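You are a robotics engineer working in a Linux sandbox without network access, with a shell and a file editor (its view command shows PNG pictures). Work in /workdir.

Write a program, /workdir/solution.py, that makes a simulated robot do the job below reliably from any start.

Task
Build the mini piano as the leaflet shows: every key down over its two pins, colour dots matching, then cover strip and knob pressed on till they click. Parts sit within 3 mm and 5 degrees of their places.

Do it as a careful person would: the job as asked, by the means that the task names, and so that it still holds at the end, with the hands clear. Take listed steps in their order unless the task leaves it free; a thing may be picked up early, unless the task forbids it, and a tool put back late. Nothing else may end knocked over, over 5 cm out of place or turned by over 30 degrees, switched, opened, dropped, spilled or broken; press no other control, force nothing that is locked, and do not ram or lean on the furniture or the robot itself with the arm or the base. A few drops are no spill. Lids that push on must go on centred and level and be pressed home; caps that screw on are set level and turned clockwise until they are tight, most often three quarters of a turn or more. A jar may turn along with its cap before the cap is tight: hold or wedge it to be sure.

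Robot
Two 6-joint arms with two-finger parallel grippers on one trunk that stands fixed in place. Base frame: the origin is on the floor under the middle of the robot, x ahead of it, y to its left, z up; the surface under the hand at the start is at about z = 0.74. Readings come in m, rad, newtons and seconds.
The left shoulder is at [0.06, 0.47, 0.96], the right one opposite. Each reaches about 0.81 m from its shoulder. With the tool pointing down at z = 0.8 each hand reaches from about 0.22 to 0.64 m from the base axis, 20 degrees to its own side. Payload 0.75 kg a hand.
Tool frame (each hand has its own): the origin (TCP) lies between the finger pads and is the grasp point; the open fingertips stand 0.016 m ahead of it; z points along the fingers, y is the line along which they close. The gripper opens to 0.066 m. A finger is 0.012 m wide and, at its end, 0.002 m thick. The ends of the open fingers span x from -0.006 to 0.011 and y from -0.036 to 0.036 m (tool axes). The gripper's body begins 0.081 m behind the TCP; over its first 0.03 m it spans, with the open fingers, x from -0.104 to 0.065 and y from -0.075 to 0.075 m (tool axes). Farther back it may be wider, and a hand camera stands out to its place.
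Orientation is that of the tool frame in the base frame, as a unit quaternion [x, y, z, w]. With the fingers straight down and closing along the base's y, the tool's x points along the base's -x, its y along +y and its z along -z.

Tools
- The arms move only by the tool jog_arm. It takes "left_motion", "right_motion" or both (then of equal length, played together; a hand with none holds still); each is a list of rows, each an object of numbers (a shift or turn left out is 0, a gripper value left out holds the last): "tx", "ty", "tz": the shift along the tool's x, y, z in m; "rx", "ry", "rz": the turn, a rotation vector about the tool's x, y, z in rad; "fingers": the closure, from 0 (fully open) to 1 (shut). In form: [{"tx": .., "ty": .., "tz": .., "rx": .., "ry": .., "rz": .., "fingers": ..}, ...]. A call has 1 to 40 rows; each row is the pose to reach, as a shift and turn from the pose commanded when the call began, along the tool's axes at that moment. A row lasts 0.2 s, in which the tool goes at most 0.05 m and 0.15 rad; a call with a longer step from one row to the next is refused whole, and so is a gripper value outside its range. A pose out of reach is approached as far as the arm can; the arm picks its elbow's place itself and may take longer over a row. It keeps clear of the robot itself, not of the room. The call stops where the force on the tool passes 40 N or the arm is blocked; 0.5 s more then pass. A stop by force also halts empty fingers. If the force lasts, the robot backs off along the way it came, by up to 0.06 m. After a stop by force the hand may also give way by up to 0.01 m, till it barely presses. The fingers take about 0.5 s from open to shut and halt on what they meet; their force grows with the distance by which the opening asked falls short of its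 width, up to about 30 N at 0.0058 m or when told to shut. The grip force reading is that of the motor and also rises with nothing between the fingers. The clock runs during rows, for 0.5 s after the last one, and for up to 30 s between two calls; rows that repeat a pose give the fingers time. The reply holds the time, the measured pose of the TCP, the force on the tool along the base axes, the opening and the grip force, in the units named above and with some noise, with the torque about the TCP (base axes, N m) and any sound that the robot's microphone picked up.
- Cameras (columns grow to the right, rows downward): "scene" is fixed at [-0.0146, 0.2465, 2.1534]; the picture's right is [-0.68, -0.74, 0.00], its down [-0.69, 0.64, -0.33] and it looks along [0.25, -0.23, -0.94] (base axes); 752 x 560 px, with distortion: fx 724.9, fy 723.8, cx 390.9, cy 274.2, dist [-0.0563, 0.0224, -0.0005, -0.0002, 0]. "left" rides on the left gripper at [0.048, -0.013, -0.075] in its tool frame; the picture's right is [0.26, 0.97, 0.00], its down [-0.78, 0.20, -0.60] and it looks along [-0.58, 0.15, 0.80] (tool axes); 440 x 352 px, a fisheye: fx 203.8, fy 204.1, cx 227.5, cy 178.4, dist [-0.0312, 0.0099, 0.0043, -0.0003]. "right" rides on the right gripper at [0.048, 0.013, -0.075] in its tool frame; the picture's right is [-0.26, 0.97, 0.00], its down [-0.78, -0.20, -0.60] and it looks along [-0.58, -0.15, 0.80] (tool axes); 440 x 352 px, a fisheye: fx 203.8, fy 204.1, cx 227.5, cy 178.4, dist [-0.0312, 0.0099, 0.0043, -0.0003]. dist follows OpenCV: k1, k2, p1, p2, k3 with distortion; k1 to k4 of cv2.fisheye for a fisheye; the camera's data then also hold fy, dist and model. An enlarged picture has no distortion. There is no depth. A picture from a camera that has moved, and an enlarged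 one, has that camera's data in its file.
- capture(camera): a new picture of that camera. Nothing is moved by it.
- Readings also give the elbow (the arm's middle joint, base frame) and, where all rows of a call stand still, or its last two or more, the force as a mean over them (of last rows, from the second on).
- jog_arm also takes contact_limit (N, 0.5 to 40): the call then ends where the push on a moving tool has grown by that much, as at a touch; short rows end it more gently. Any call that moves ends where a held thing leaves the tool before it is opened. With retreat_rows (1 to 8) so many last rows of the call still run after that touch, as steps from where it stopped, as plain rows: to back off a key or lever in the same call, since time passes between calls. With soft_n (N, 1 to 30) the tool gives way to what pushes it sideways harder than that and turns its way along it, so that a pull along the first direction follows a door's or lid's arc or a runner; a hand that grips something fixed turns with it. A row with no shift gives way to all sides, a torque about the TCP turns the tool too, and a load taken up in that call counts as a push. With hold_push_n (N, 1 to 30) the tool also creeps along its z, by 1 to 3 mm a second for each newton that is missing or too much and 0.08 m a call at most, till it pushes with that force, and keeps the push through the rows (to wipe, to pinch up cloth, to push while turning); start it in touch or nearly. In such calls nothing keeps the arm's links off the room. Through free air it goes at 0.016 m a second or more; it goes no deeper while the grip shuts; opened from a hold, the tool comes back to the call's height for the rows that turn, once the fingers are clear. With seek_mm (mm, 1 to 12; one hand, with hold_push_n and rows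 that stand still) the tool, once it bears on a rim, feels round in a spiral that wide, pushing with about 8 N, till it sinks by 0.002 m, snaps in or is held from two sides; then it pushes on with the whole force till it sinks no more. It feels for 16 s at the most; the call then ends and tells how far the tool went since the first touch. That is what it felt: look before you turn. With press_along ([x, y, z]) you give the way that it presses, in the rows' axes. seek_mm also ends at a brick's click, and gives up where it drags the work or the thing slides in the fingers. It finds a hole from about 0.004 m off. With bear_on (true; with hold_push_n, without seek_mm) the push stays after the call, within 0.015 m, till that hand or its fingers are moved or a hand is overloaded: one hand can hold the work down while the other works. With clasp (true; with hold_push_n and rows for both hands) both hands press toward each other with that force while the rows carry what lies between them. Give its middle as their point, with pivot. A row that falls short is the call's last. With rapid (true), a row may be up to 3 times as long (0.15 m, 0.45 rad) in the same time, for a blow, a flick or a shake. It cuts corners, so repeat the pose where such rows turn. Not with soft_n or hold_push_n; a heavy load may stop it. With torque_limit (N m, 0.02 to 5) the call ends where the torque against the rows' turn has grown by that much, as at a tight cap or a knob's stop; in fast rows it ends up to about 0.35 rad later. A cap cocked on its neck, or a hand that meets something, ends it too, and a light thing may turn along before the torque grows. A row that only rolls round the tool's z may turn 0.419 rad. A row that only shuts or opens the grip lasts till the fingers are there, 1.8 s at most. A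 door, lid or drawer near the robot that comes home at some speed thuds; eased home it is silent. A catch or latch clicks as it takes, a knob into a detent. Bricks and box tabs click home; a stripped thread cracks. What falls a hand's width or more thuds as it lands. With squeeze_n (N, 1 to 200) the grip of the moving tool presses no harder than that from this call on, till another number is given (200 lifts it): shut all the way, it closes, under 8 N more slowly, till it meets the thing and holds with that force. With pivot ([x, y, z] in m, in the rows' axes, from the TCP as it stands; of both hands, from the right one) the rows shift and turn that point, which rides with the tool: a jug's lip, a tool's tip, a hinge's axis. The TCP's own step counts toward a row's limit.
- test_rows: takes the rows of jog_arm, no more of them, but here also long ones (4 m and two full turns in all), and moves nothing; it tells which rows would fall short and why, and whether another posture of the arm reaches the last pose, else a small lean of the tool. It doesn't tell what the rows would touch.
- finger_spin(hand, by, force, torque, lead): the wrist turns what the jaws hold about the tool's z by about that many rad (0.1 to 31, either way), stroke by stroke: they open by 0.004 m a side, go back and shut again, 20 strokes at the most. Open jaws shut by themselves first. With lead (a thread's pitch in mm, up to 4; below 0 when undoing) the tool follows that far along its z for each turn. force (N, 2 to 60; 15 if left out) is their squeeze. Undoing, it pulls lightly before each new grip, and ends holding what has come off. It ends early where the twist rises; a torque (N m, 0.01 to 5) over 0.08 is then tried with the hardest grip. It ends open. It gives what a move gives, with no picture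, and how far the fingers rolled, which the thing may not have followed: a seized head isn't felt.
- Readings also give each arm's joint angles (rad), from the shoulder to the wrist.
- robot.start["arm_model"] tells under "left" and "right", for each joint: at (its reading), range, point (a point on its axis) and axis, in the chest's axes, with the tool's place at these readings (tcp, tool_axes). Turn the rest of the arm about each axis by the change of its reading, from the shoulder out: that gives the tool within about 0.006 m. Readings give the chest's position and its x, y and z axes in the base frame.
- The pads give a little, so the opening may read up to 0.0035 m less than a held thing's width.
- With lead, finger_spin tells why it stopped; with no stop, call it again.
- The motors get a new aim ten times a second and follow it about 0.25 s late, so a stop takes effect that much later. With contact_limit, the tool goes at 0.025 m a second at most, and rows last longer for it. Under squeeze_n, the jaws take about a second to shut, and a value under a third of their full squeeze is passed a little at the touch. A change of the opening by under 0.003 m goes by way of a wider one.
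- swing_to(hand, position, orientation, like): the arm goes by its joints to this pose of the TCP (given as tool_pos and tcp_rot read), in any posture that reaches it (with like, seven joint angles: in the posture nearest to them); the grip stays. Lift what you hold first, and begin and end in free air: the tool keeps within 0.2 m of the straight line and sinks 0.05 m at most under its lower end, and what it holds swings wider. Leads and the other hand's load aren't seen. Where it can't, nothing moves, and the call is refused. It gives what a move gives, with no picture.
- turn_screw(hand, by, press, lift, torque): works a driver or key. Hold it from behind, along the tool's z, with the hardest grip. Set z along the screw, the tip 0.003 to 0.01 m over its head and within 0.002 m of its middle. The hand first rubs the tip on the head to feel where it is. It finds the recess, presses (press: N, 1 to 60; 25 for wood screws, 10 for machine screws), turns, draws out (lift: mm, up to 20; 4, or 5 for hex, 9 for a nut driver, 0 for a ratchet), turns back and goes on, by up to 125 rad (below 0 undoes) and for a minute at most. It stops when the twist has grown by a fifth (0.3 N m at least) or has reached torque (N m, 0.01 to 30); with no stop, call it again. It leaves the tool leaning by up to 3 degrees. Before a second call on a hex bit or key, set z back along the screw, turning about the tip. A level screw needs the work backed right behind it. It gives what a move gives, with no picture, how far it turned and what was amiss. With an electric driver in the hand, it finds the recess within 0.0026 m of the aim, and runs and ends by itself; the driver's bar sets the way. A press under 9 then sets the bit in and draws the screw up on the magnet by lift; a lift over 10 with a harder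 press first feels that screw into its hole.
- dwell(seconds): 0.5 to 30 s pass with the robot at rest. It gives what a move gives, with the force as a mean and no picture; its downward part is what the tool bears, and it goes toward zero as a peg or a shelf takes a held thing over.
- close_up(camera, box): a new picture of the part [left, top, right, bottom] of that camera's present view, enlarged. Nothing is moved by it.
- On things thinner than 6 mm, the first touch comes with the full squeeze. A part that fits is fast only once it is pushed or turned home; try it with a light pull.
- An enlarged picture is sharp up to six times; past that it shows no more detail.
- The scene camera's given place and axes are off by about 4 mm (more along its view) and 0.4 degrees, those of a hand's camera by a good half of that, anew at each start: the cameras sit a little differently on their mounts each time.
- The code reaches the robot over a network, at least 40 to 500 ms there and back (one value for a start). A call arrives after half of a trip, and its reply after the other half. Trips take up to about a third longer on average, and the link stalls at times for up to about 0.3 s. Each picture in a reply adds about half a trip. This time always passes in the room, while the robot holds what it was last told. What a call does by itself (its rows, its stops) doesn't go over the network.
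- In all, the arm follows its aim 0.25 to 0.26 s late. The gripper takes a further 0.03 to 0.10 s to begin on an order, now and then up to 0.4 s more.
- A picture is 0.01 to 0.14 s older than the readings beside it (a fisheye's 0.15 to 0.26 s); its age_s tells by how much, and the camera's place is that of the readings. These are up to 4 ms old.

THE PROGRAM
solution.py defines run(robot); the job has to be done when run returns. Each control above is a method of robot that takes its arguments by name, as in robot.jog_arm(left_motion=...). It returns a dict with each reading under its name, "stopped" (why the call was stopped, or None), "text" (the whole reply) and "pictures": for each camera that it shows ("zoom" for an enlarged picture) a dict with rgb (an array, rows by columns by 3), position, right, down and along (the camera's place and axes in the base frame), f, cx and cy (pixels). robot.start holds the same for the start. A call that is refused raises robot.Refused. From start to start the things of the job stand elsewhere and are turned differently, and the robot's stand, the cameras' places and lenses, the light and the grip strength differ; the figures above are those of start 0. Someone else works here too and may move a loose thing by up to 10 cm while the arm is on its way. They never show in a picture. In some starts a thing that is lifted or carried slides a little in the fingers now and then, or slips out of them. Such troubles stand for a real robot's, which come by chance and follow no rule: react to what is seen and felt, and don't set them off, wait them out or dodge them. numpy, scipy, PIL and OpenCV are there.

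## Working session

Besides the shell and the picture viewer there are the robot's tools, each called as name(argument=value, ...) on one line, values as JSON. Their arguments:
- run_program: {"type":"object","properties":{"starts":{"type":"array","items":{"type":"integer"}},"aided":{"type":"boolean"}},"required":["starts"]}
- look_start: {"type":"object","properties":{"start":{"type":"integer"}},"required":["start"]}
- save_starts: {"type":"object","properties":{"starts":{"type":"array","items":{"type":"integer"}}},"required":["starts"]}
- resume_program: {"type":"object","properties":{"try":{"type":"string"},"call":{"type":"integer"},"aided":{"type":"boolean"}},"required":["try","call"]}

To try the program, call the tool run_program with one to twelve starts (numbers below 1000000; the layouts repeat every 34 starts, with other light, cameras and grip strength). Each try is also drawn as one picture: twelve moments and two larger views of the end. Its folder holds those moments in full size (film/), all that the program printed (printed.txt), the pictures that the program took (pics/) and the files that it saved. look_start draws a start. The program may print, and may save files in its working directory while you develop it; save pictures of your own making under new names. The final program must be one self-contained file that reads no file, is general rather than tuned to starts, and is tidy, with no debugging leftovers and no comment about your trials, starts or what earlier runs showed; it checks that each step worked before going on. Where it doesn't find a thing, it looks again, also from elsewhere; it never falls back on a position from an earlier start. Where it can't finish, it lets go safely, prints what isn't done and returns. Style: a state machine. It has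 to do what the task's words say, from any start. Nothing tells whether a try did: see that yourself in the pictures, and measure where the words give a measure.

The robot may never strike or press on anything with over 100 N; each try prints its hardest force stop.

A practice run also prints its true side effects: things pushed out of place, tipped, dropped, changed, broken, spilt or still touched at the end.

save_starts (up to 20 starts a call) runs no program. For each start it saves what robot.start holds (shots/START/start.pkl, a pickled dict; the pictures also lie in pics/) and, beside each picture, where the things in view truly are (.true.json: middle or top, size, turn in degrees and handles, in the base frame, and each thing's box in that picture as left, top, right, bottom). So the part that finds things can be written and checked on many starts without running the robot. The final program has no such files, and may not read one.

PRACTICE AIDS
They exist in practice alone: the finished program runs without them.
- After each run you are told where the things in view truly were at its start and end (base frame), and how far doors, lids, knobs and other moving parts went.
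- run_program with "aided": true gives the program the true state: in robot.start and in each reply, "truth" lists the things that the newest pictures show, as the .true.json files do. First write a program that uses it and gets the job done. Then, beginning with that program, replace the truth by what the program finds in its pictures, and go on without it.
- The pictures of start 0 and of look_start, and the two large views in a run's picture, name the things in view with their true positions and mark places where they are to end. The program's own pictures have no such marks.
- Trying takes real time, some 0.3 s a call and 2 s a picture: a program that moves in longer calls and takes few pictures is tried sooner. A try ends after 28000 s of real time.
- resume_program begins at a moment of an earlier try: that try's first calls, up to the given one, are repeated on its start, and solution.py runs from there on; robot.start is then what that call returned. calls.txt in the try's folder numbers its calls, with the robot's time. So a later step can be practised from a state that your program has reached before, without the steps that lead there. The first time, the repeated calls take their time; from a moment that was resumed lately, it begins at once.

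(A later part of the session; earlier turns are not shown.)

```bash
cd /workdir && cat src/40_tracker.py src/45_finder.py src/55_bench.py
```

```text
# ---------------------------------------------------------------- fitting outlines to a picture

def hidden(points, eye, solids):
    ray = unit(eye - points)
    points = points + 1.2 * MM * ray
    length = np.linalg.norm(eye - points, axis=1)
    blocked = np.zeros(len(points), bool)
    for planes in solids:
        rate = ray @ planes[:, :3].T + 1e-12
        reach = -(points @ planes[:, :3].T + planes[:, 3]) / rate
        blocked |= np.where(rate < 0, reach, 0).max(1).clip(0) < np.where(rate > 0, reach, 9).min(1).clip(0, length)
    return blocked


def seen_edges(view, shape, T, covers=()):
    """The edges in sight with the thing at T in the camera: the edges, their points, and outward steps."""
    edges, eye = shape.edges, inverse(T)[:3, 3]
    ray = unit(eye - edges['point'])
    outward = unit(np.cross(edges['along'], ray))
    points = edges['point'] + edges['radius'][:, None] * outward
    facing = lambda name: (edges[name] * ray).sum(1)
    keep = ((facing('face') > edges['least']) | ~edges['face'].any(1)) & (facing('beyond') < 0.04)
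    keep &= (np.abs(facing('along')) < 0.93) & view.shows(view.pixels(apply(T, points)))
    edges, points, outward = edges[keep], points[keep], outward[keep]
    keep = ~hidden(points + 0.4 * MM * outward, eye, shape.solids)
    for side in (2, -2):
        inside = apply(T, points + side * outward * np.linalg.norm(eye - points, axis=1)[:, None] / view.f[0])
        keep &= ~hidden(inside, np.zeros(3), covers)
    return edges[keep], points[keep], outward[keep]


def edge_pixels(view, T, edges, points, outward):
    """Pixels of edge points, and the outward normals there."""
    uv = view.pixels(apply(T, points))
    normal = unit(view.pixels(apply(T, points + 1e-4 * edges['along'])) - uv)[:, ::-1] * (-1, 1)
    side = ((view.pixels(apply(T, points + 1e-4 * outward)) - uv) * normal).sum(1)
    return uv, normal * np.sign(side)[:, None]


def weigh(change, colour):
    return np.where(colour.any(-1), (change * colour).sum(-1), 0.6 * np.linalg.norm(change, axis=-1))


def find_edges(view, uv, normal, colour, reach):
    """Offsets along the normals to the best step of the right colour, and how clear each is."""
    steps = np.arange(-2 * int(reach + 2), 2 * int(reach + 2) + 1) * 0.5
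    strip = sample(view.smooth, uv[:, None] + normal[:, None] * steps[:, None])
    drop, level = weigh(strip[:, :-4] - strip[:, 4:], colour[:, None]), strip.max(2)
    contrast = (drop / (level[:, :-4] / 2 + level[:, 4:] / 2 + 12))[:, 1:-1]
    contrast = contrast * ((drop[:, 1:-1] >= drop[:, :-2]) & (drop[:, 1:-1] > drop[:, 2:]))
    steps = steps[3:-3]
    best = (np.minimum(contrast, 0.4) * np.exp(-(steps / reach) ** 2)).argmax(1)
    row = np.arange(len(best))
    a, b, c = (drop[row, best + i] for i in range(3))
    offset = steps[best] + np.clip(0.25 * (a - c) / np.minimum(a - 2 * b + c, -1e-6), -0.5, 0.5)
    return offset, np.clip((contrast[row, best] - 0.04) / 0.12, 0, 1)


class Fit:
    """The pose T of a shape in a camera, refined from `start`.

    It is expected at `guess`, within `spread`: shifts along the shape's axes, then turns about `pivot`.
    `share` is the part of the visible outline that the picture bears out.
    """

    def __init__(self, view, shape, guess, spread, covers=(), pivot=(0, 0, 0), reaches=(4, 2.5, 2), start=None):
        to_pivot = np.eye(6)
        to_pivot[:3, 3:] = np.cross(np.eye(3), pivot).T
        stiffness = to_pivot.T @ np.diag(np.array(spread, float) ** -2) @ to_pivot
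        self.T = guess if start is None else start
        self.share, self.merit, self.count, self.information = 0.0, 0.0, 0, np.zeros((6, 6))
        for reach in reaches:
            edges, points, outward = seen_edges(view, shape, self.T, covers)
            if len(edges) < 8:
                self.share = self.merit = 0.0
                return
            uv, normal = edge_pixels(view, self.T, edges, points, outward)
            offset, clarity = find_edges(view, uv, normal, edges['colour'], reach)
            J = np.stack([((view.pixels(apply(nudge(self.T, step), points)) - uv) * normal).sum(1)
                          for step in np.eye(6) * 1e-5], 1) / 1e-5
            away, twist = twist_between(guess, self.T), np.zeros(6)
            for scale in (1, 0.6, 0.4, 0.3):
                weight = edges['trust'] * clarity / edges['noise'] ** 2
                weight /= (1 + ((offset - J @ twist) / scale / reach) ** 2) ** 2
                self.information = J.T @ (J * weight[:, None])
                twist = np.linalg.solve(self.information + stiffness, J.T @ (weight * offset) - stiffness @ away)
            self.T = nudge(self.T, twist)
            self.matched = (np.abs(offset - J @ twist) < 1) & (clarity > 0.2)
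            self.uv, self.count = uv + normal * (J @ twist)[:, None], len(edges)
            self.share = np.average(self.matched, weights=edges['trust'])
            self.merit = self.share ** 2 * edges['trust'].sum() * np.exp(-away @ stiffness @ away / 60)


def support(view, shape, T, rival, covers):
    """How many edge points bear out pose T where a rival pose would put them elsewhere."""
    edges, points, outward = seen_edges(view, shape, T, covers)
    if not len(edges):
        return 0
    uv, normal = edge_pixels(view, T, edges, points, outward)
    offset, clarity = find_edges(view, uv, normal, edges['colour'], 2)
    apart = np.abs(((view.pixels(apply(rival, points)) - uv) * normal).sum(1)) > 2
    return np.sum(apart & (np.abs(offset) < 1) & (clarity > 0.3))


def refutes(view, shape, new, old, covers):
    """Whether the picture speaks clearly for the new fit against the old."""
    return support(view, shape, new.T, old.T, covers) > 1.7 * support(view, shape, old.T, new.T, covers) + 5


def likely_poses(view, shape, T, ranges, covers, pivot):
    """Of the poses within `ranges` of T, the few unlike ones with the strongest or the fullest outline."""
    seen = seen_edges(view, shape, T, covers)
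    if len(seen[0]) < 8 or not np.any(ranges):
        return [T]
    edges, points, outward = (array[::len(array) // 130 + 1] for array in seen)
    uv, normal = edge_pixels(view, T, edges, points, outward)
    pivot = shift(*pivot)
    moved = lambda twists: (T @ pivot @ pose(Rotation.from_rotvec(twists[:, 3:]).as_matrix(), twists[:, :3])
                            @ inverse(pivot))
    travel = np.linalg.norm(view.pixels(apply(moved(np.eye(6) * 1e-4), points)) - uv, axis=-1).mean(1) / 1e-4
    counts = np.array(ranges) * travel / 2.6
    while np.prod(2 * np.ceil(counts) + 1) > 20000:
        counts *= 0.93
    guesses = moved(grid(*[np.arange(-n, n + 1) * limit / max(n, 1) for n, limit in zip(np.ceil(counts), ranges)]))
    scores = []
    for some in np.array_split(guesses.astype(np.float32), len(guesses) // 1000 + 1):
        uv = view.pixels(apply(some, points))
        change = weigh(sample(view.evened, uv - 2 * normal) - sample(view.evened, uv + 2 * normal), edges['colour'])
        scores.append([change.clip(-most, most) @ edges['trust'] for most in (0.3, 0.12)])
    likely = set()
    for ranked in np.argsort(-np.concatenate(scores, 1))[:, :300]:
        for _ in range(3):
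            if len(ranked):
                likely.add(ranked[0])
                uv = view.pixels(apply(guesses[ranked], points))
                ranked = ranked[np.linalg.norm(uv - uv[0], axis=-1).mean(1) > 3.5]
    return guesses[sorted(likely)]


def best_of(fits):
    return max(fits, key=lambda fit: fit.merit)


def search(view, shape, T, ranges, spread, covers=(), pivot=None, reaches=(4, 2.5, 2)):
    """The best fit within `ranges` of T: shifts along the shape's axes, then turns about `pivot`."""
    pivot = shape.edges['point'].mean(0) if pivot is None else pivot
    return best_of(Fit(view, shape, T, spread, covers, pivot, reaches, start)
                   for start in likely_poses(view, shape, T, ranges, covers, pivot))
# ---------------------------------------------------------------- finding things on the table

CELL = 2.5 * MM
MAP_CORNER = np.array([0.1, -0.85])
MAP_SIZE = (320, 600)
MAP_XY = MAP_CORNER + CELL * np.moveaxis(np.indices(MAP_SIZE), 0, -1)


def stamp(rectangles, yaw):
    """A kernel that averages over rectangles, given in millimetres, turned by yaw."""
    half = int(max(np.hypot(max(-x0, x1), max(-y0, y1)) for x0, x1, y0, y1 in rectangles) * MM / CELL) + 1
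    x, y = np.tensordot(about(2, -yaw)[:2, :2], np.mgrid[-half:half + 1, -half:half + 1] * CELL / MM, 1)
    inside = lambda v, low, high: np.clip(np.minimum(v - low, high - v) * MM / CELL + 0.5, 0, 1)
    kernel = sum(inside(x, x0, x1) * inside(y, y0, y1) for x0, x1, y0, y1 in rectangles)
    return (kernel / kernel.sum()).astype(np.float32)


def bar_pattern(length, width, gap):
    """A bar, and the four sides of a border round it."""
    x, y = length / 2, width / 2
    return ([(-x, x, -y, y)], [(-x, x, y + gap, y + gap + 7)], [(-x, x, -y - gap - 7, -y - gap)],
            [(x + gap, x + gap + 10, -y, y)], [(-x - gap - 10, -x - gap, -y, y)])


def peaks(feature, pattern, yaws, least, apart):
    """Poses, best first, at which a feature fills the pattern's first region and none of its others."""
    best, heading = np.zeros(MAP_SIZE, np.float32), np.zeros(MAP_SIZE)
    for yaw in yaws:
        inside, *around = (cv2.filter2D(feature, -1, stamp(region, yaw)) for region in pattern)
        score = inside - np.max(around, 0) / 2 - np.mean(around, 0)
        heading[score > best] = yaw
        best = np.maximum(best, score)
    while best.max() > least:
        cell = np.unravel_index(best.argmax(), MAP_SIZE)
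        T = upright(*MAP_XY[cell], heading[cell])
        yield T
        best[np.all(np.abs((MAP_XY - T[:2, 3]) @ T[:2, :2]) < np.array(apart) * MM, -1)] = 0


class TopView:
    """A picture laid out flat at some height, and compared with the table's own colour."""

    def __init__(self, view, camera, height, covers=()):
        points = apply(inverse(camera), np.dstack([MAP_XY, np.full(MAP_SIZE, TABLE_Z + height)]))
        uv = view.pixels(points)
        steep = camera[2, 3] - TABLE_Z > 0.4 * np.linalg.norm(points, axis=-1)
        self.seen = view.shows(uv) & (points[..., 2] > 0) & steep
        self.seen[self.seen] = ~hidden(points[self.seen], np.zeros(3), covers)
        logs = np.log(sample(view.rgb.astype(np.float32), uv) + 8)
        middle = self.seen & (np.abs(MAP_XY - (0.42, -0.15)) < (0.2, 0.45)).all(-1)
        ground = np.median(logs[middle if middle.any() else self.seen], 0)
        for tolerance in (0.3, 0.2, 0.15):
            self.compare(logs - ground)
            weight = (self.seen & (np.abs(self.light) < tolerance) & (self.tint < 0.1))[..., None] + 1e-3
            blurred = cv2.GaussianBlur(np.dstack([np.where(weight > 1, logs, ground) * weight, weight])[::4, ::4],
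                                       (0, 0), 5)
            ground = cv2.resize(blurred[..., :3] / blurred[..., 3:], MAP_SIZE[::-1])
        self.compare(logs - ground)
        self.bare = self.seen & (np.abs(self.light + 0.05) < 0.25) & (self.tint < 0.12)

    def compare(self, change):
        self.light = change.mean(-1)
        self.tint = np.linalg.norm(change - self.light[..., None], axis=-1)
        self.redness = change[..., 0] - change[..., 1:].mean(-1)

    def ramp(self, value, low, high):
        return (np.clip((value - low) / (high - low), 0, 1) * self.seen).astype(np.float32)

    def white(self):
        return self.ramp(self.light, 0.15, 0.45)

    def dark(self):
        return self.ramp(-self.light, 0.08, 0.5) * self.ramp(-self.tint, -0.4, -0.2)

    def red(self):
        return self.ramp(self.redness, 0.3, 0.7)


def read_dot(view, bar):
    """Which key a white bar in the camera is, and where its dot lies along the bar's axes."""
    patch = grid(np.arange(-76, 77, 1.5), np.arange(-13.5, 14, 1.5), [KEY_HEIGHT]) * MM
    rgb = sample(view.smooth, view.pixels(apply(bar, patch))[None])[0]
    rgb /= np.median(rgb[np.argsort(-rgb.min(1))[:300]], 0) + 1
    chroma = rgb - rgb.mean(1, keepdims=True)
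    vivid = np.argsort(-np.linalg.norm(chroma, axis=1))[:45]
    colour = np.median(rgb[vivid], 0)
    dots = np.array(list(DOTS.values())) / KEY_WHITE
    hue = unit(dots - dots.mean(1, keepdims=True)) - unit(colour - colour.mean())
    unlike = np.linalg.norm(hue, axis=1) + 0.5 * np.linalg.norm(dots - colour, axis=1)
    index = unlike.argmin() if np.ptp(colour) > 0.15 else None
    return index, np.median(patch[vivid], 0)
# ---------------------------------------------------------------- the table and what is in the way

FRAME_MIDDLE = np.array([-56.5, 15.0, 20.0]) * MM
FRAME_BLOCKS = [(-137, 24, -112, 142, 0, 26), (-137, 24, 95, 142, 0, 46), (-137, 24, -112, -95, 0, 46),
                (-106, 24, -96, 96, 0, 36), (-3, 3, -96, 96, 0, 42), (1, 7, 101, 107, 0, 56),
                (1, 7, -107, -101, 0, 56), (-92, -86, 116, 122, 0, 57)]
BASE_PLATE_X, BASE_PLATE_HEIGHT = 0.178, 0.07
FINGER_POINTS = np.array([(x * (5 + 0.33 * up), side * (0.01 + out * (2 + 0.48 * up)), -up)
                          for up in (0, 8, 18, 32, 45, 56, 66) for x in (-1, 0, 1)
                          for side in (-1, 1) for out in (0, 1) if out or up < 40]) * MM
CAMERA_OUTLINE = [(65, -110), (64, -85), (47, -85), (-43, -93), (-60, -100), (-76, -102), (-92, -103), (-109, -105),
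                  (-117, -121), (-124, -137), (-82, -166)]
BODY_POINTS = np.array([(x, y, -86) for x in (-28, 2, 33) for y in np.linspace(-79, 79, 9) if x != 2 or abs(y) > 60]
                       + [(x, y, z) for x, z in CAMERA_OUTLINE for y in (-30, -10, 10, 30)]
                       + rectangle(-50, 50, -50, 50, -200)) * MM


def hand_points(opening):
    """Points on the outside of the hand, from between its fingertips."""
    return np.r_[FINGER_POINTS + np.sign(FINGER_POINTS) * (0, opening / 2, 0), BODY_POINTS]


def spread_out(T, points):
    """The x, y and z of many points at many poses."""
    rows = np.moveaxis(T[..., :3, :], -2, 0)
    flat = rows.reshape(-1, 4).astype(np.float32) @ np.c_[points, np.ones(len(points))].T.astype(np.float32)
    return flat.reshape(rows.shape[:-1] + (len(points),))


def cells(x, y):
    return tuple(np.clip((value - float(corner)) / CELL + 0.5, 0, size - 1).astype(np.int32)
                 for value, corner, size in zip((x, y), MAP_CORNER, MAP_SIZE))


def footprint(corners):
    mask = np.zeros(MAP_SIZE, np.uint8)
    cv2.fillConvexPoly(mask, cv2.convexHull(np.stack(cells(*corners.T[:2])[::-1], -1)), 1)
    return mask > 0


def disc(width):
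    return cv2.getStructuringElement(cv2.MORPH_ELLIPSE, (round(width / CELL) | 1,) * 2)


def grown(image, by):
    return cv2.dilate(image.astype(np.float32), disc(2 * by))


def clearance(heights, T, points):
    """How far the lowest of the points, at each pose, stays over a map of heights."""
    batches = (spread_out(some, points) for some in np.array_split(T.reshape(-1, 4, 4), len(T) // 4000 + 1))
    return np.concatenate([(z - heights[cells(x, y)]).min(-1) for x, y, z in batches]) - TABLE_Z


class Bench:
    """What is known of the table: the frame, the parts, what else stands up, and where it is bare.

    All beyond `right_end`, the least y at which the table is known to go on, is taken for wall.
    """

    def __init__(self):
        self.parts = make_parts()
        self.frame, self.empty_frame = None, frame_shape()
        self.fixed = np.where(MAP_XY[..., 0] < BASE_PLATE_X - 5 * MM, BASE_PLATE_HEIGHT, 0.0)
        self.seen, self.bare = np.zeros(MAP_SIZE, bool), np.zeros(MAP_SIZE, bool)
        self.false_spots = []
        self.right_end = -0.58

    def frame_corners(self):
        return apply(self.frame, np.array(sum(box(*FRAME_BLOCKS[0]), [])) * MM)

    def piano(self, without=None):
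        """The frame's shape with the parts fitted so far."""
        shape = self.empty_frame
        for part in self.parts:
            if part.placed and part is not without:
                shape = shape.join(part.shape, part.seat, 0.3)
        return shape

    def crowded_side(self, part):
        """For a white key with just one white neighbour, the sign of y on that side; else zero."""
        keys = [key for key in self.parts if isinstance(key, WhiteKey)]
        return sum(part.index - key.index for key in keys
                   if part in keys and key.placed and abs(part.index - key.index) == 1)

    def missing(self):
        return [part for part in self.parts if not part.placed]

    def unfound(self):
        return [part for part in self.missing() if part.pose is None]

    def due(self):
        """The parts of the leaflet's next step."""
        return [part for part in self.missing() if part.step == self.missing()[0].step]

    def bare_without(self, part):
        """The bare table once a part, and its shadow, are gone."""
        return self.bare | (grown(footprint(apply(part.pose, part.corners)), 0.015) > 0) & (self.fixed == 0)

    def without(self, part):
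        bench = copy(self)
        bench.parts, bench.bare = [other for other in self.parts if other is not part], self.bare_without(part)
        return bench

    def heights(self, without=None, frame=True, margin=2.5 * MM):
        things = [apply(part.pose, part.corners) for part in self.missing()
                  if part is not without and part.pose is not None]
        if frame and self.frame is not None:
            things += [apply(self.frame, np.array(sum(box(*block), [])) * MM) for block in FRAME_BLOCKS]
            things += [apply(self.frame @ part.seat, part.corners) for part in self.parts if part.placed]
        heights = np.where(MAP_XY[..., 1] < self.right_end, 1.0, self.fixed)
        for corners in things:
            np.maximum(heights, corners[:, 2].max() - TABLE_Z, out=heights, where=footprint(corners))
        return grown(heights, margin)
```

```bash
cd /workdir && cat src/60_planner.py src/65_survey.py src/70_moves.py
```

```text
# ---------------------------------------------------------------- choosing arms, grips and spots

HOVER = 0.06
RELAY_COST, DETOUR_COST = 3.0, 7.0
MOST_HANDLINGS = 9
HAND_BALLS = np.array([(x, side * y, z, radius) for side in (1, -1) for x, y, z, radius
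                       in ((-90, 10, -130, 47), (-10, 40, -105, 54), (25, 20, -110, 55))]) * MM


def base_gaps(arm, q, points):
    """How far points of the hand stay off the robot's base plate, as the robot itself reckons."""
    x, _, z = spread_out(arm.shoulder @ forward(q) @ TCP_TO_TIP, points)
    return np.hypot(np.maximum(0, x - BASE_PLATE_X), np.maximum(0, z - TABLE_Z - BASE_PLATE_HEIGHT))


def strain(arm, T):
    """How awkward it is for an arm to come down to poses; infinite where it cannot."""
    cost = np.full(T.shape[:-2], np.inf)
    wrist = T[..., :3, 3] - T[..., :3, 2] * (WRIST_TO_TCP + TCP_TO_TIP[2, 3])
    near = np.linalg.norm(wrist - arm.shoulder[:3, 3], axis=-1) < 0.63
    low, high = arm.solve(T[near]), arm.solve(shift(z=HOVER) @ T[near])
    able = arm.allows(low, 1) & arm.allows(high, 1)
    near[near], low, high = able, low[able], high[able]
    over = lambda value, easy, span: np.maximum(0, (value - easy) / span) ** 2
    some = over(-high[:, 2], -0.95, 0.4) + over(-low[:, 4], -0.55, 0.3) + over(np.abs(low[:, 5]), 2.75, 0.25)
    close = T[near][:, 0, 3] < BASE_PLATE_X + 0.2
    room = (base_gaps(arm, low[close], HAND_BALLS[:, :3]) - HAND_BALLS[:, 3]).min(-1)
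    able = (room > -8 * MM) & (base_gaps(arm, low[close], hand_points(FULL_OPENING)).min(-1) > 1 * MM)
    some[close] += np.where(able, over(-room, -4 * MM, 5 * MM), np.inf)
    for refused in arm.refused:
        some += 5 * likeness(forward(low), refused, 0.15, 0.05)
    cost[near] = some
    return cost


def grip_costs(arm, part, where, grips, heights):
    """For each of the part's poses and each grip: the least cost over its symmetries, and the tip's pose."""
    T = where[..., None, None, :, :] @ (part.turns @ grips['tip'][:, None])
    cost = strain(arm, T) + grips['cost'][:, None]
    for opening in np.unique(grips['opening']):
        able = np.isfinite(cost) & (grips['opening'] == opening)[:, None]
        room = clearance(heights, T[able], hand_points(opening))
        cost[able] += np.where(room > 1 * MM, np.maximum(0, 1 - room / (4 * MM)), np.inf)
    best = cost.argmin(-1)[..., None]
    return np.take_along_axis(cost, best, -1)[..., 0], np.take_along_axis(T, best[..., None, None], -3)[..., 0, :, :]


class Plan:
    """An arm brings a part from `source` to `goal`. The `way` is 'seat', 'relay' or 'drag'."""

    def __init__(self, cost, way, arm, part, grip, take, put):
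        self.cost, self.way, self.arm, self.part = cost, way, arm, part
        self.grip, self.opening = grip['tip'].copy(), grip['opening']
        self.source, self.goal = take @ inverse(self.grip), put @ inverse(self.grip)


def seat_costs(bench, arm, part, grips):
    cost, T = grip_costs(arm, part, bench.frame @ part.seat, grips, bench.heights(part, frame=False))
    poor_view = isinstance(part, BlackKey) & (grips['tip'][:, 0, 0] < 0)
    return 2 * cost - grips['cost'] + 0.7 * poor_view, T


def direct_plans(bench, arms, part):
    for arm in arms:
        take_cost, take = grip_costs(arm, part, part.pose, part.grips, bench.heights(part))
        put_cost, put = seat_costs(bench, arm, part, part.grips)
        best = np.argmin(take_cost + put_cost)
        yield Plan(take_cost[best] + put_cost[best], 'seat', arm, part, part.grips[best], take[best], put[best])


def spare_room(bench, part, spots):
    """How much bare table there is round the part at each of the poses."""
    free = bench.bare_without(part) & (bench.heights(part, margin=0) == 0)
    room = cv2.distanceTransform(free.astype(np.uint8), cv2.DIST_L2, 5) * CELL
    return room[cells(*spread_out(spots, part.spine)[:2])].min(-1) - part.width / 2


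def onward_costs(bench, arms, part, spots):
    """The cost of getting the part from each of the spots to its seat."""
    heights = bench.heights(part)
    return np.min([(grip_costs(arm, part, spots, part.grips, heights)[0]
                    + np.minimum(seat_costs(bench, arm, part, part.grips)[0], DETOUR_COST)).min(-1)
                   for arm in arms], 0)


class Relay:
    """Free spots on the table, off points to `avoid`, from which a part can go on for less than `most_cost`."""

    def __init__(self, bench, arms, part, most_cost=np.inf, avoid=()):
        self.part, self.heights = part, bench.heights(part)
        x, y = bench.frame[:2, 3]
        yaws = np.arange(24 // len(part.turns)) * np.pi / 12
        spots = upright(*grid(np.arange(0.22, x + 0.17, 0.018), y + np.arange(-0.33, 0.45, 0.018), yaws).T)
        spots = spots @ shift(*-part.middle[:2])
        for point in avoid:
            spots = spots[np.linalg.norm(apply(spots, part.spine) - point, axis=-1).min(-1) > 0.075]
        room = spare_room(bench, part, spots)
        spots, room = spots[room > 9 * MM], room[room > 9 * MM]
        costs = onward_costs(bench, arms, part, spots)
        worthwhile = costs < most_cost
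        self.spots, self.costs = spots[worthwhile], (costs + np.maximum(0, 2 - room / (10 * MM)))[worthwhile]

    def plans(self, arm, grips, take, take_cost):
        """The best plan, if any, for an arm that takes the part with one of the grips."""
        if len(grips) and len(self.spots):
            put_cost, put = grip_costs(arm, self.part, self.spots, grips, self.heights)
            way = np.linalg.norm(put[..., :3, 3] - take[:, :3, 3], axis=-1)
            cost = RELAY_COST + self.costs[:, None] + put_cost - grips['cost'] + take_cost + 2 * way
            spot, grip = np.unravel_index(cost.argmin(), cost.shape)
            yield Plan(cost[spot, grip], 'relay', arm, self.part, grips[grip], take[grip], put[spot, grip])


def relay_plans(arms, relay):
    part = relay.part
    for arm in arms:
        cost, take = grip_costs(arm, part, part.pose, part.spare_grips, relay.heights)
        kinds = (part.spare_grips['tip'][:, 0, [0, 2, 3]] / (9, 0.4, 0.06) + (0.5, 0, 0)).round()
        order = np.argsort(cost)[:np.isfinite(cost).sum()]
        few = order[np.sort(np.unique(kinds[order], axis=0, return_index=True)[1])[:12]]
        yield from relay.plans(arm, part.spare_grips[few], take[few], cost[few])


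def drag_plans(bench, arms, part):
    """Plans that slide a flat part, under the open fingertips, out of a place where it cannot be gripped."""
    y, yaw, lean = grid(np.array([-0.3, 0, 0.3]) * part.width, [-np.pi / 2, np.pi / 2], np.arange(-2, 3) / 4).T
    grips = np.zeros(len(y), GRIP)
    grips['tip'] = hand_down(np.c_[0 * y, y, part.height + 5.2 * MM * np.abs(lean)], yaw, lean)
    grips['opening'], grips['cost'] = FULL_OPENING, np.abs(lean) + 30 * np.abs(y)
    moves = grid(np.arange(-0.08, 0.081, 0.004), np.arange(-0.2, 0.21, 0.025), [-0.16, -0.08, 0, 0.08, 0.16])
    path = upright(*np.moveaxis(np.r_[part.pose[:2, 3], yaw_of(part.pose)] + moves * [[[0.6]], [[1]]], -1, 0))
    free = (spare_room(bench, part, path) > [[0], [5 * MM]]).all(0)
    spots = path[1, free]
    onward = np.max([onward_costs(bench, arms, part, shift(x * MM) @ spots) for x in (-4, -2, 0, 2, 4)], 0)
    onward += np.linalg.norm(moves[free] * (10, 10, 3), axis=1)
    for arm in arms if free.any() else ():
        take_cost, take = grip_costs(arm, part, part.pose, grips, bench.heights(part))
        grip = take_cost.argmin()
        put = spots @ inverse(part.pose) @ take[grip]
        cost = RELAY_COST + 1 + take_cost[grip] + onward + strain(arm, put)
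        yield Plan(cost.min(), 'drag', arm, part, grips[grip], take[grip], put[cost.argmin()])


def cheapest(plans):
    return min((plan for plan in plans if np.isfinite(plan.cost)), key=lambda plan: plan.cost, default=None)


def next_plan(bench, arms, parts):
    """A plan for one of the parts; those that can go straight to their seats come first."""
    direct = [list(direct_plans(bench, arms, part)) for part in parts]
    for plan in filter(None, map(cheapest, direct)):
        if plan.cost < RELAY_COST + 1:
            return plan
    for part, plans in zip(parts, direct):
        plans += relay_plans(arms, Relay(bench, arms, part, onward_costs(bench, arms, part, part.pose[None])[0] - 1))
        if isinstance(part, Cover):
            plans += drag_plans(bench, arms, part)
        if cheapest(plans):
            return cheapest(plans)
    return None


def clearing_plans(bench, arms, parts):
    """Plans that take another loose part out of the way, where that opens a way for one of the parts."""
    for other in bench.missing():
        if other.pose is not None and other.handlings < MOST_HANDLINGS:
            freed = next_plan(bench.without(other), arms, [part for part in parts if part is not other])
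            if freed is not None:
                avoid = np.r_[apply(freed.source, freed.part.spine), apply(freed.goal, freed.part.spine)]
                yield from relay_plans(arms, Relay(bench, arms, other, avoid=avoid))
# ---------------------------------------------------------------- taking stock of the table

HALF_TURNS = np.arange(24) * np.pi / 24
FRAME_PATTERN = ([(-78, 78, 81, 126), (-78, 78, -126, -111), (72, 80, -110, 80)], [(-55, 30, -95, 65)],
                 [(-78, 78, 140, 150), (-78, 78, -150, -140), (94, 104, -120, 120)])
ON_TABLE = (0.01, 0.01, 0.001, 0.004, 0.004, 0.1)
NEAR_TABLE = (0.01, 0.01, 0.004, 0.008, 0.008, 0.1)
SAME, FLIP = np.eye(4), pose(about(2, np.pi))


def level(T):
    return upright(*T[:2, 3], yaw_of(T))


def large_patches(mask, area):
    count, labels, stats, _ = cv2.connectedComponentsWithStats(mask.astype(np.uint8))
    return [labels == i for i in range(1, count) if stats[i, cv2.CC_STAT_AREA] * CELL ** 2 > area]


class Survey:
    """Finds things in one picture. `enlarge`, if given, makes a closer picture of a box of it."""

    def __init__(self, bench, view, camera, covers, enlarge=None):
        self.bench, self.view, self.camera, self.covers, self.enlarge = bench, view, camera, covers, enlarge
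        self.top = TopView(view, camera, 15 * MM, covers)

    def closer(self, point):
        """The best picture to be had of a point, and that camera's pose."""
        if self.enlarge is None:
            return self.view, self.camera
        local = apply(inverse(self.camera), point)
        half = np.array([0.26, 0.195]) * self.view.f[0] / np.linalg.norm(local)
        middle = np.clip(self.view.pixels(local), half, self.view.size - 1 - half)
        view = self.enlarge(np.r_[middle - half, middle + half].round().astype(int).tolist())
        return view, view.T

    def measure(self, view, camera, shape, poses, span=12 * MM):
        """The share and the pose of the best fit near any of the poses."""
        covers = [planes @ inverse(self.camera) @ camera for planes in self.covers]
        spread = ON_TABLE if self.enlarge else NEAR_TABLE
        fit = best_of(search(view, shape, inverse(camera) @ T, (span, span, 0, 0, 0, 0.1), spread, covers)
                      for T in poses)
        in_sight = len(seen_edges(view, shape, fit.T)[0])
        return fit.share * min(1, 1.8 * fit.count / (in_sight + 1)), level(camera @ fit.T)

    def find_frame(self):
        red = TopView(self.view, self.camera, 40 * MM, self.covers).red()
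        for spot in islice(peaks(red, FRAME_PATTERN, np.arange(48) * np.pi / 24, 0.25, (100, 100)), 3):
            share, T = self.measure(*self.closer(spot[:3, 3]), self.bench.piano(),
                                    [spot @ shift(*-FRAME_MIDDLE[:2])], 0.015)
            if share > 0.5:
                self.bench.frame = T
                return True
        return False

    def table(self):
        """The bare table round the frame."""
        wide = cv2.morphologyEx((self.top.bare & (self.bench.fixed == 0)).astype(np.uint8), cv2.MORPH_OPEN, disc(0.015))
        patches = [patch for patch in large_patches(wide, 0.002) if MAP_XY[patch, 0].max() > self.bench.frame[0, 3] - 0.12]
        return np.any(patches + [footprint(self.bench.frame_corners())], 0)

    def map_surroundings(self):
        """Enters the walls to the right and behind, and the leaflets that lean back on the table."""
        top, bench = self.top, self.bench
        table = MAP_XY[self.table()]
        walls = (MAP_XY[..., 1] < table[:, 1].min()) | (MAP_XY[..., 0] > table[:, 0].max())
        bench.fixed = np.maximum(bench.fixed, 1.0 * (walls & top.seen))
        bench.right_end = min(bench.right_end, table[:, 1].min() + 0.01)
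        paper = ((top.light > 0.25) & (top.tint < 0.3) & top.seen & ~walls).astype(np.float32)
        for patch in large_patches(cv2.blur(paper, (24, 24)) > 0.42, 0.015):
            sheet = footprint(MAP_XY[patch])
            if not (sheet & footprint(bench.frame_corners())).any():
                behind = np.cumsum(sheet, 0) > 0
                bench.fixed = np.maximum(bench.fixed, np.minimum(0.26, 1.6 * CELL * np.cumsum(behind, 0)))

    def candidates(self, feature, pattern, yaws, least, apart, most):
        """Likely spots that lie in the open, and not where a part is already known to be."""
        bench = self.bench
        shut = (bench.fixed > BASE_PLATE_HEIGHT) | footprint(bench.frame_corners())
        shut |= np.linalg.norm(MAP_XY - bench.frame[:2, 3], axis=-1) > 0.65
        for part in bench.missing():
            if part.pose is not None:
                shut |= grown(footprint(apply(part.pose, part.corners)), 6 * MM) > 0
        border = grid(np.linspace(-1, 1, 9), (-1, 1), [0]) * (pattern[0][0][1], pattern[1][0][3], 0) * MM
        spots = islice(peaks(feature * ~shut, pattern, yaws, least, apart), 4 * most + 4)
        return islice((spot for spot in spots if self.top.bare[cells(*spread_out(spot, border)[:2])].mean() > 0.35
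                       and all(np.hypot(*(point - spot[:3, 3])[:2]) > 0.02 for point in bench.false_spots)), 2 * most + 2)

    def find_white_keys(self, wanted):
        top, found = self.top, []
        feature = np.maximum(top.white() * top.ramp(-top.tint, -0.4, -0.25),
                             top.ramp(top.tint, 0.2, 0.4) * (1 - top.red()))
        for spot in self.candidates(feature, bar_pattern(126, 11, 14), HALF_TURNS, 0.4, (100, 16), len(wanted)):
            view, camera = self.closer(spot[:3, 3])
            index, dot = read_dot(view, inverse(camera) @ spot)
            for key in [key for key in wanted if key.index == index]:
                T = spot @ shift(*dot[:2]) @ (FLIP if dot[0] > 0 else SAME) @ place_mm(109, -head_offset(index), 0)
                found.append((*self.measure(view, camera, key.shape, [T], 6 * MM), key))
            if sum(share > 0.7 for share, _, _ in found) >= len(wanted):
                break
        for share, T, key in sorted(found, key=lambda item: item[0]):
            if share > 0.55:
                key.pose = T

    def find_alike(self, wanted, feature, pattern, yaws, least, apart, poses, least_share):
        """Gives the best places found to parts of one kind, from left to right."""
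        part, found = wanted[0], []
        for spot in self.candidates(feature, pattern, yaws, least, apart, len(wanted)):
            found.append(self.measure(*self.closer(spot[:3, 3]), part.shape,
                                      [spot @ turn @ shift(*-part.middle[:2]) for turn in poses]))
            if sum(share > 0.8 for share, _ in found) >= len(wanted):
                break
        best = []
        known = [other.pose for other in self.bench.missing() if other.step == part.step and other.pose is not None]
        for share, T in sorted(found, key=lambda item: -item[0]):
            gaps = [np.linalg.norm(apply(T - other, part.middle)) for other in best + known]
            if share > least_share and min(gaps, default=1) > 0.018:
                best.append(T)
        for part, T in zip(wanted, sorted(best[:len(wanted)], key=lambda T: -T[1, 3])):
            part.pose = T

    def find_parts(self):
        top, bench = self.top, self.bench
        if self.enlarge:
            bench.seen |= top.seen
            bench.bare[top.seen] = self.table()[top.seen]
        else:
            bench.bare |= self.table() & top.seen & ~bench.seen
        unfound = lambda kind: [part for part in bench.unfound() if isinstance(part, kind)]
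        if unfound(WhiteKey):
            self.find_white_keys(unfound(WhiteKey))
        if unfound(Cover):
            self.find_alike(unfound(Cover), top.red(), bar_pattern(216, 30, 14), HALF_TURNS, 0.3, (150, 40), [SAME], 0.5)
        if unfound(Knob):
            self.find_alike(unfound(Knob), top.white(), bar_pattern(9, 9, 8), [0], 0.3, (20, 20), [SAME], 0.7)
        if unfound(BlackKey):
            self.find_alike(unfound(BlackKey), top.dark(), bar_pattern(88, 12, 14), HALF_TURNS, 0.12, (75, 20),
                            [SAME, FLIP], 0.7)
        for part in bench.missing():
            if part.pose is not None:
                bench.right_end = min(bench.right_end, apply(part.pose, part.corners)[:, 1].min() - 0.07)
# ---------------------------------------------------------------- getting about

LOOK_RAY = np.array([-np.sin(0.26), 0, np.cos(0.26)])
TRAVEL_ROOM = 0.025


def travel(bench, arm, T, load=None, held=None, **how):
    """Takes the hand to T over whatever is on the table, with a part `load` at pose `held` in it."""
    start, goal, points = arm.q, arm.posture(T), hand_points(FULL_OPENING)
    if load is not None:
        points = np.r_[points, apply(held, load.corners), apply(held, (load.corners + load.middle * (1, 0, 0)) / 2)]
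    heights = bench.heights(load, margin=0.012)
    room = lambda q: clearance(heights, arm.tip(q), points).min()
    needed = min(TRAVEL_ROOM, room(start), room(goal)) - 4 * MM
    up, down = arm.raised(start, 0.05), arm.raised(goal, 0.05)
    middle = (start + goal) / 2
    middle[1:5] = backward(hand_down((0.36, 0, -0.02), np.pi))[1:5]
    best, most = None, -np.inf
    for stops in ([], [up], [down], [up, down], [up, middle, down]):
        postures = [start] + stops + [goal]
        least = min(room(route(a, b, 0.02)) for a, b in zip(postures, postures[1:]))
        if least > most:
            best, most = stops, least
        if least > needed:
            break
    for q in best:
        arm.move_joints(q, exact=False, opening=how.get('opening'))
    arm.move_joints(goal, **how)


def viewpoints(bench, arm, point, nearest):
    """Poses from which the hand's camera has a point in plain view, and a cost for each."""
    yaw, lean, distance = grid(np.arange(16) * np.pi / 8, [-0.7, -0.5, -0.3, -0.1, 0.1, 0.3, 0.5],
                               nearest + np.array([0, 0.04, 0.09, 0.15])).T
    T = hand_down((0, 0, 0), yaw, lean)
    T[:, :3, 3] = point - (T[:, :3, :3] @ (arm.mount[:3, 3] + distance[:, None] * LOOK_RAY)[..., None])[..., 0]
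    q = arm.solve(T)
    able = arm.allows(q, 3) & (clearance(bench.heights(margin=0.035), T, hand_points(FULL_OPENING)) > 0.05)
    able &= T[:, 0, 3] > BASE_PLATE_X + 0.06
    steepness = -(T[:, :3, :3] @ LOOK_RAY)[:, 2]
    return T, np.where(able, 10 * (distance - nearest) + 3 * (1 - steepness), np.inf)
```

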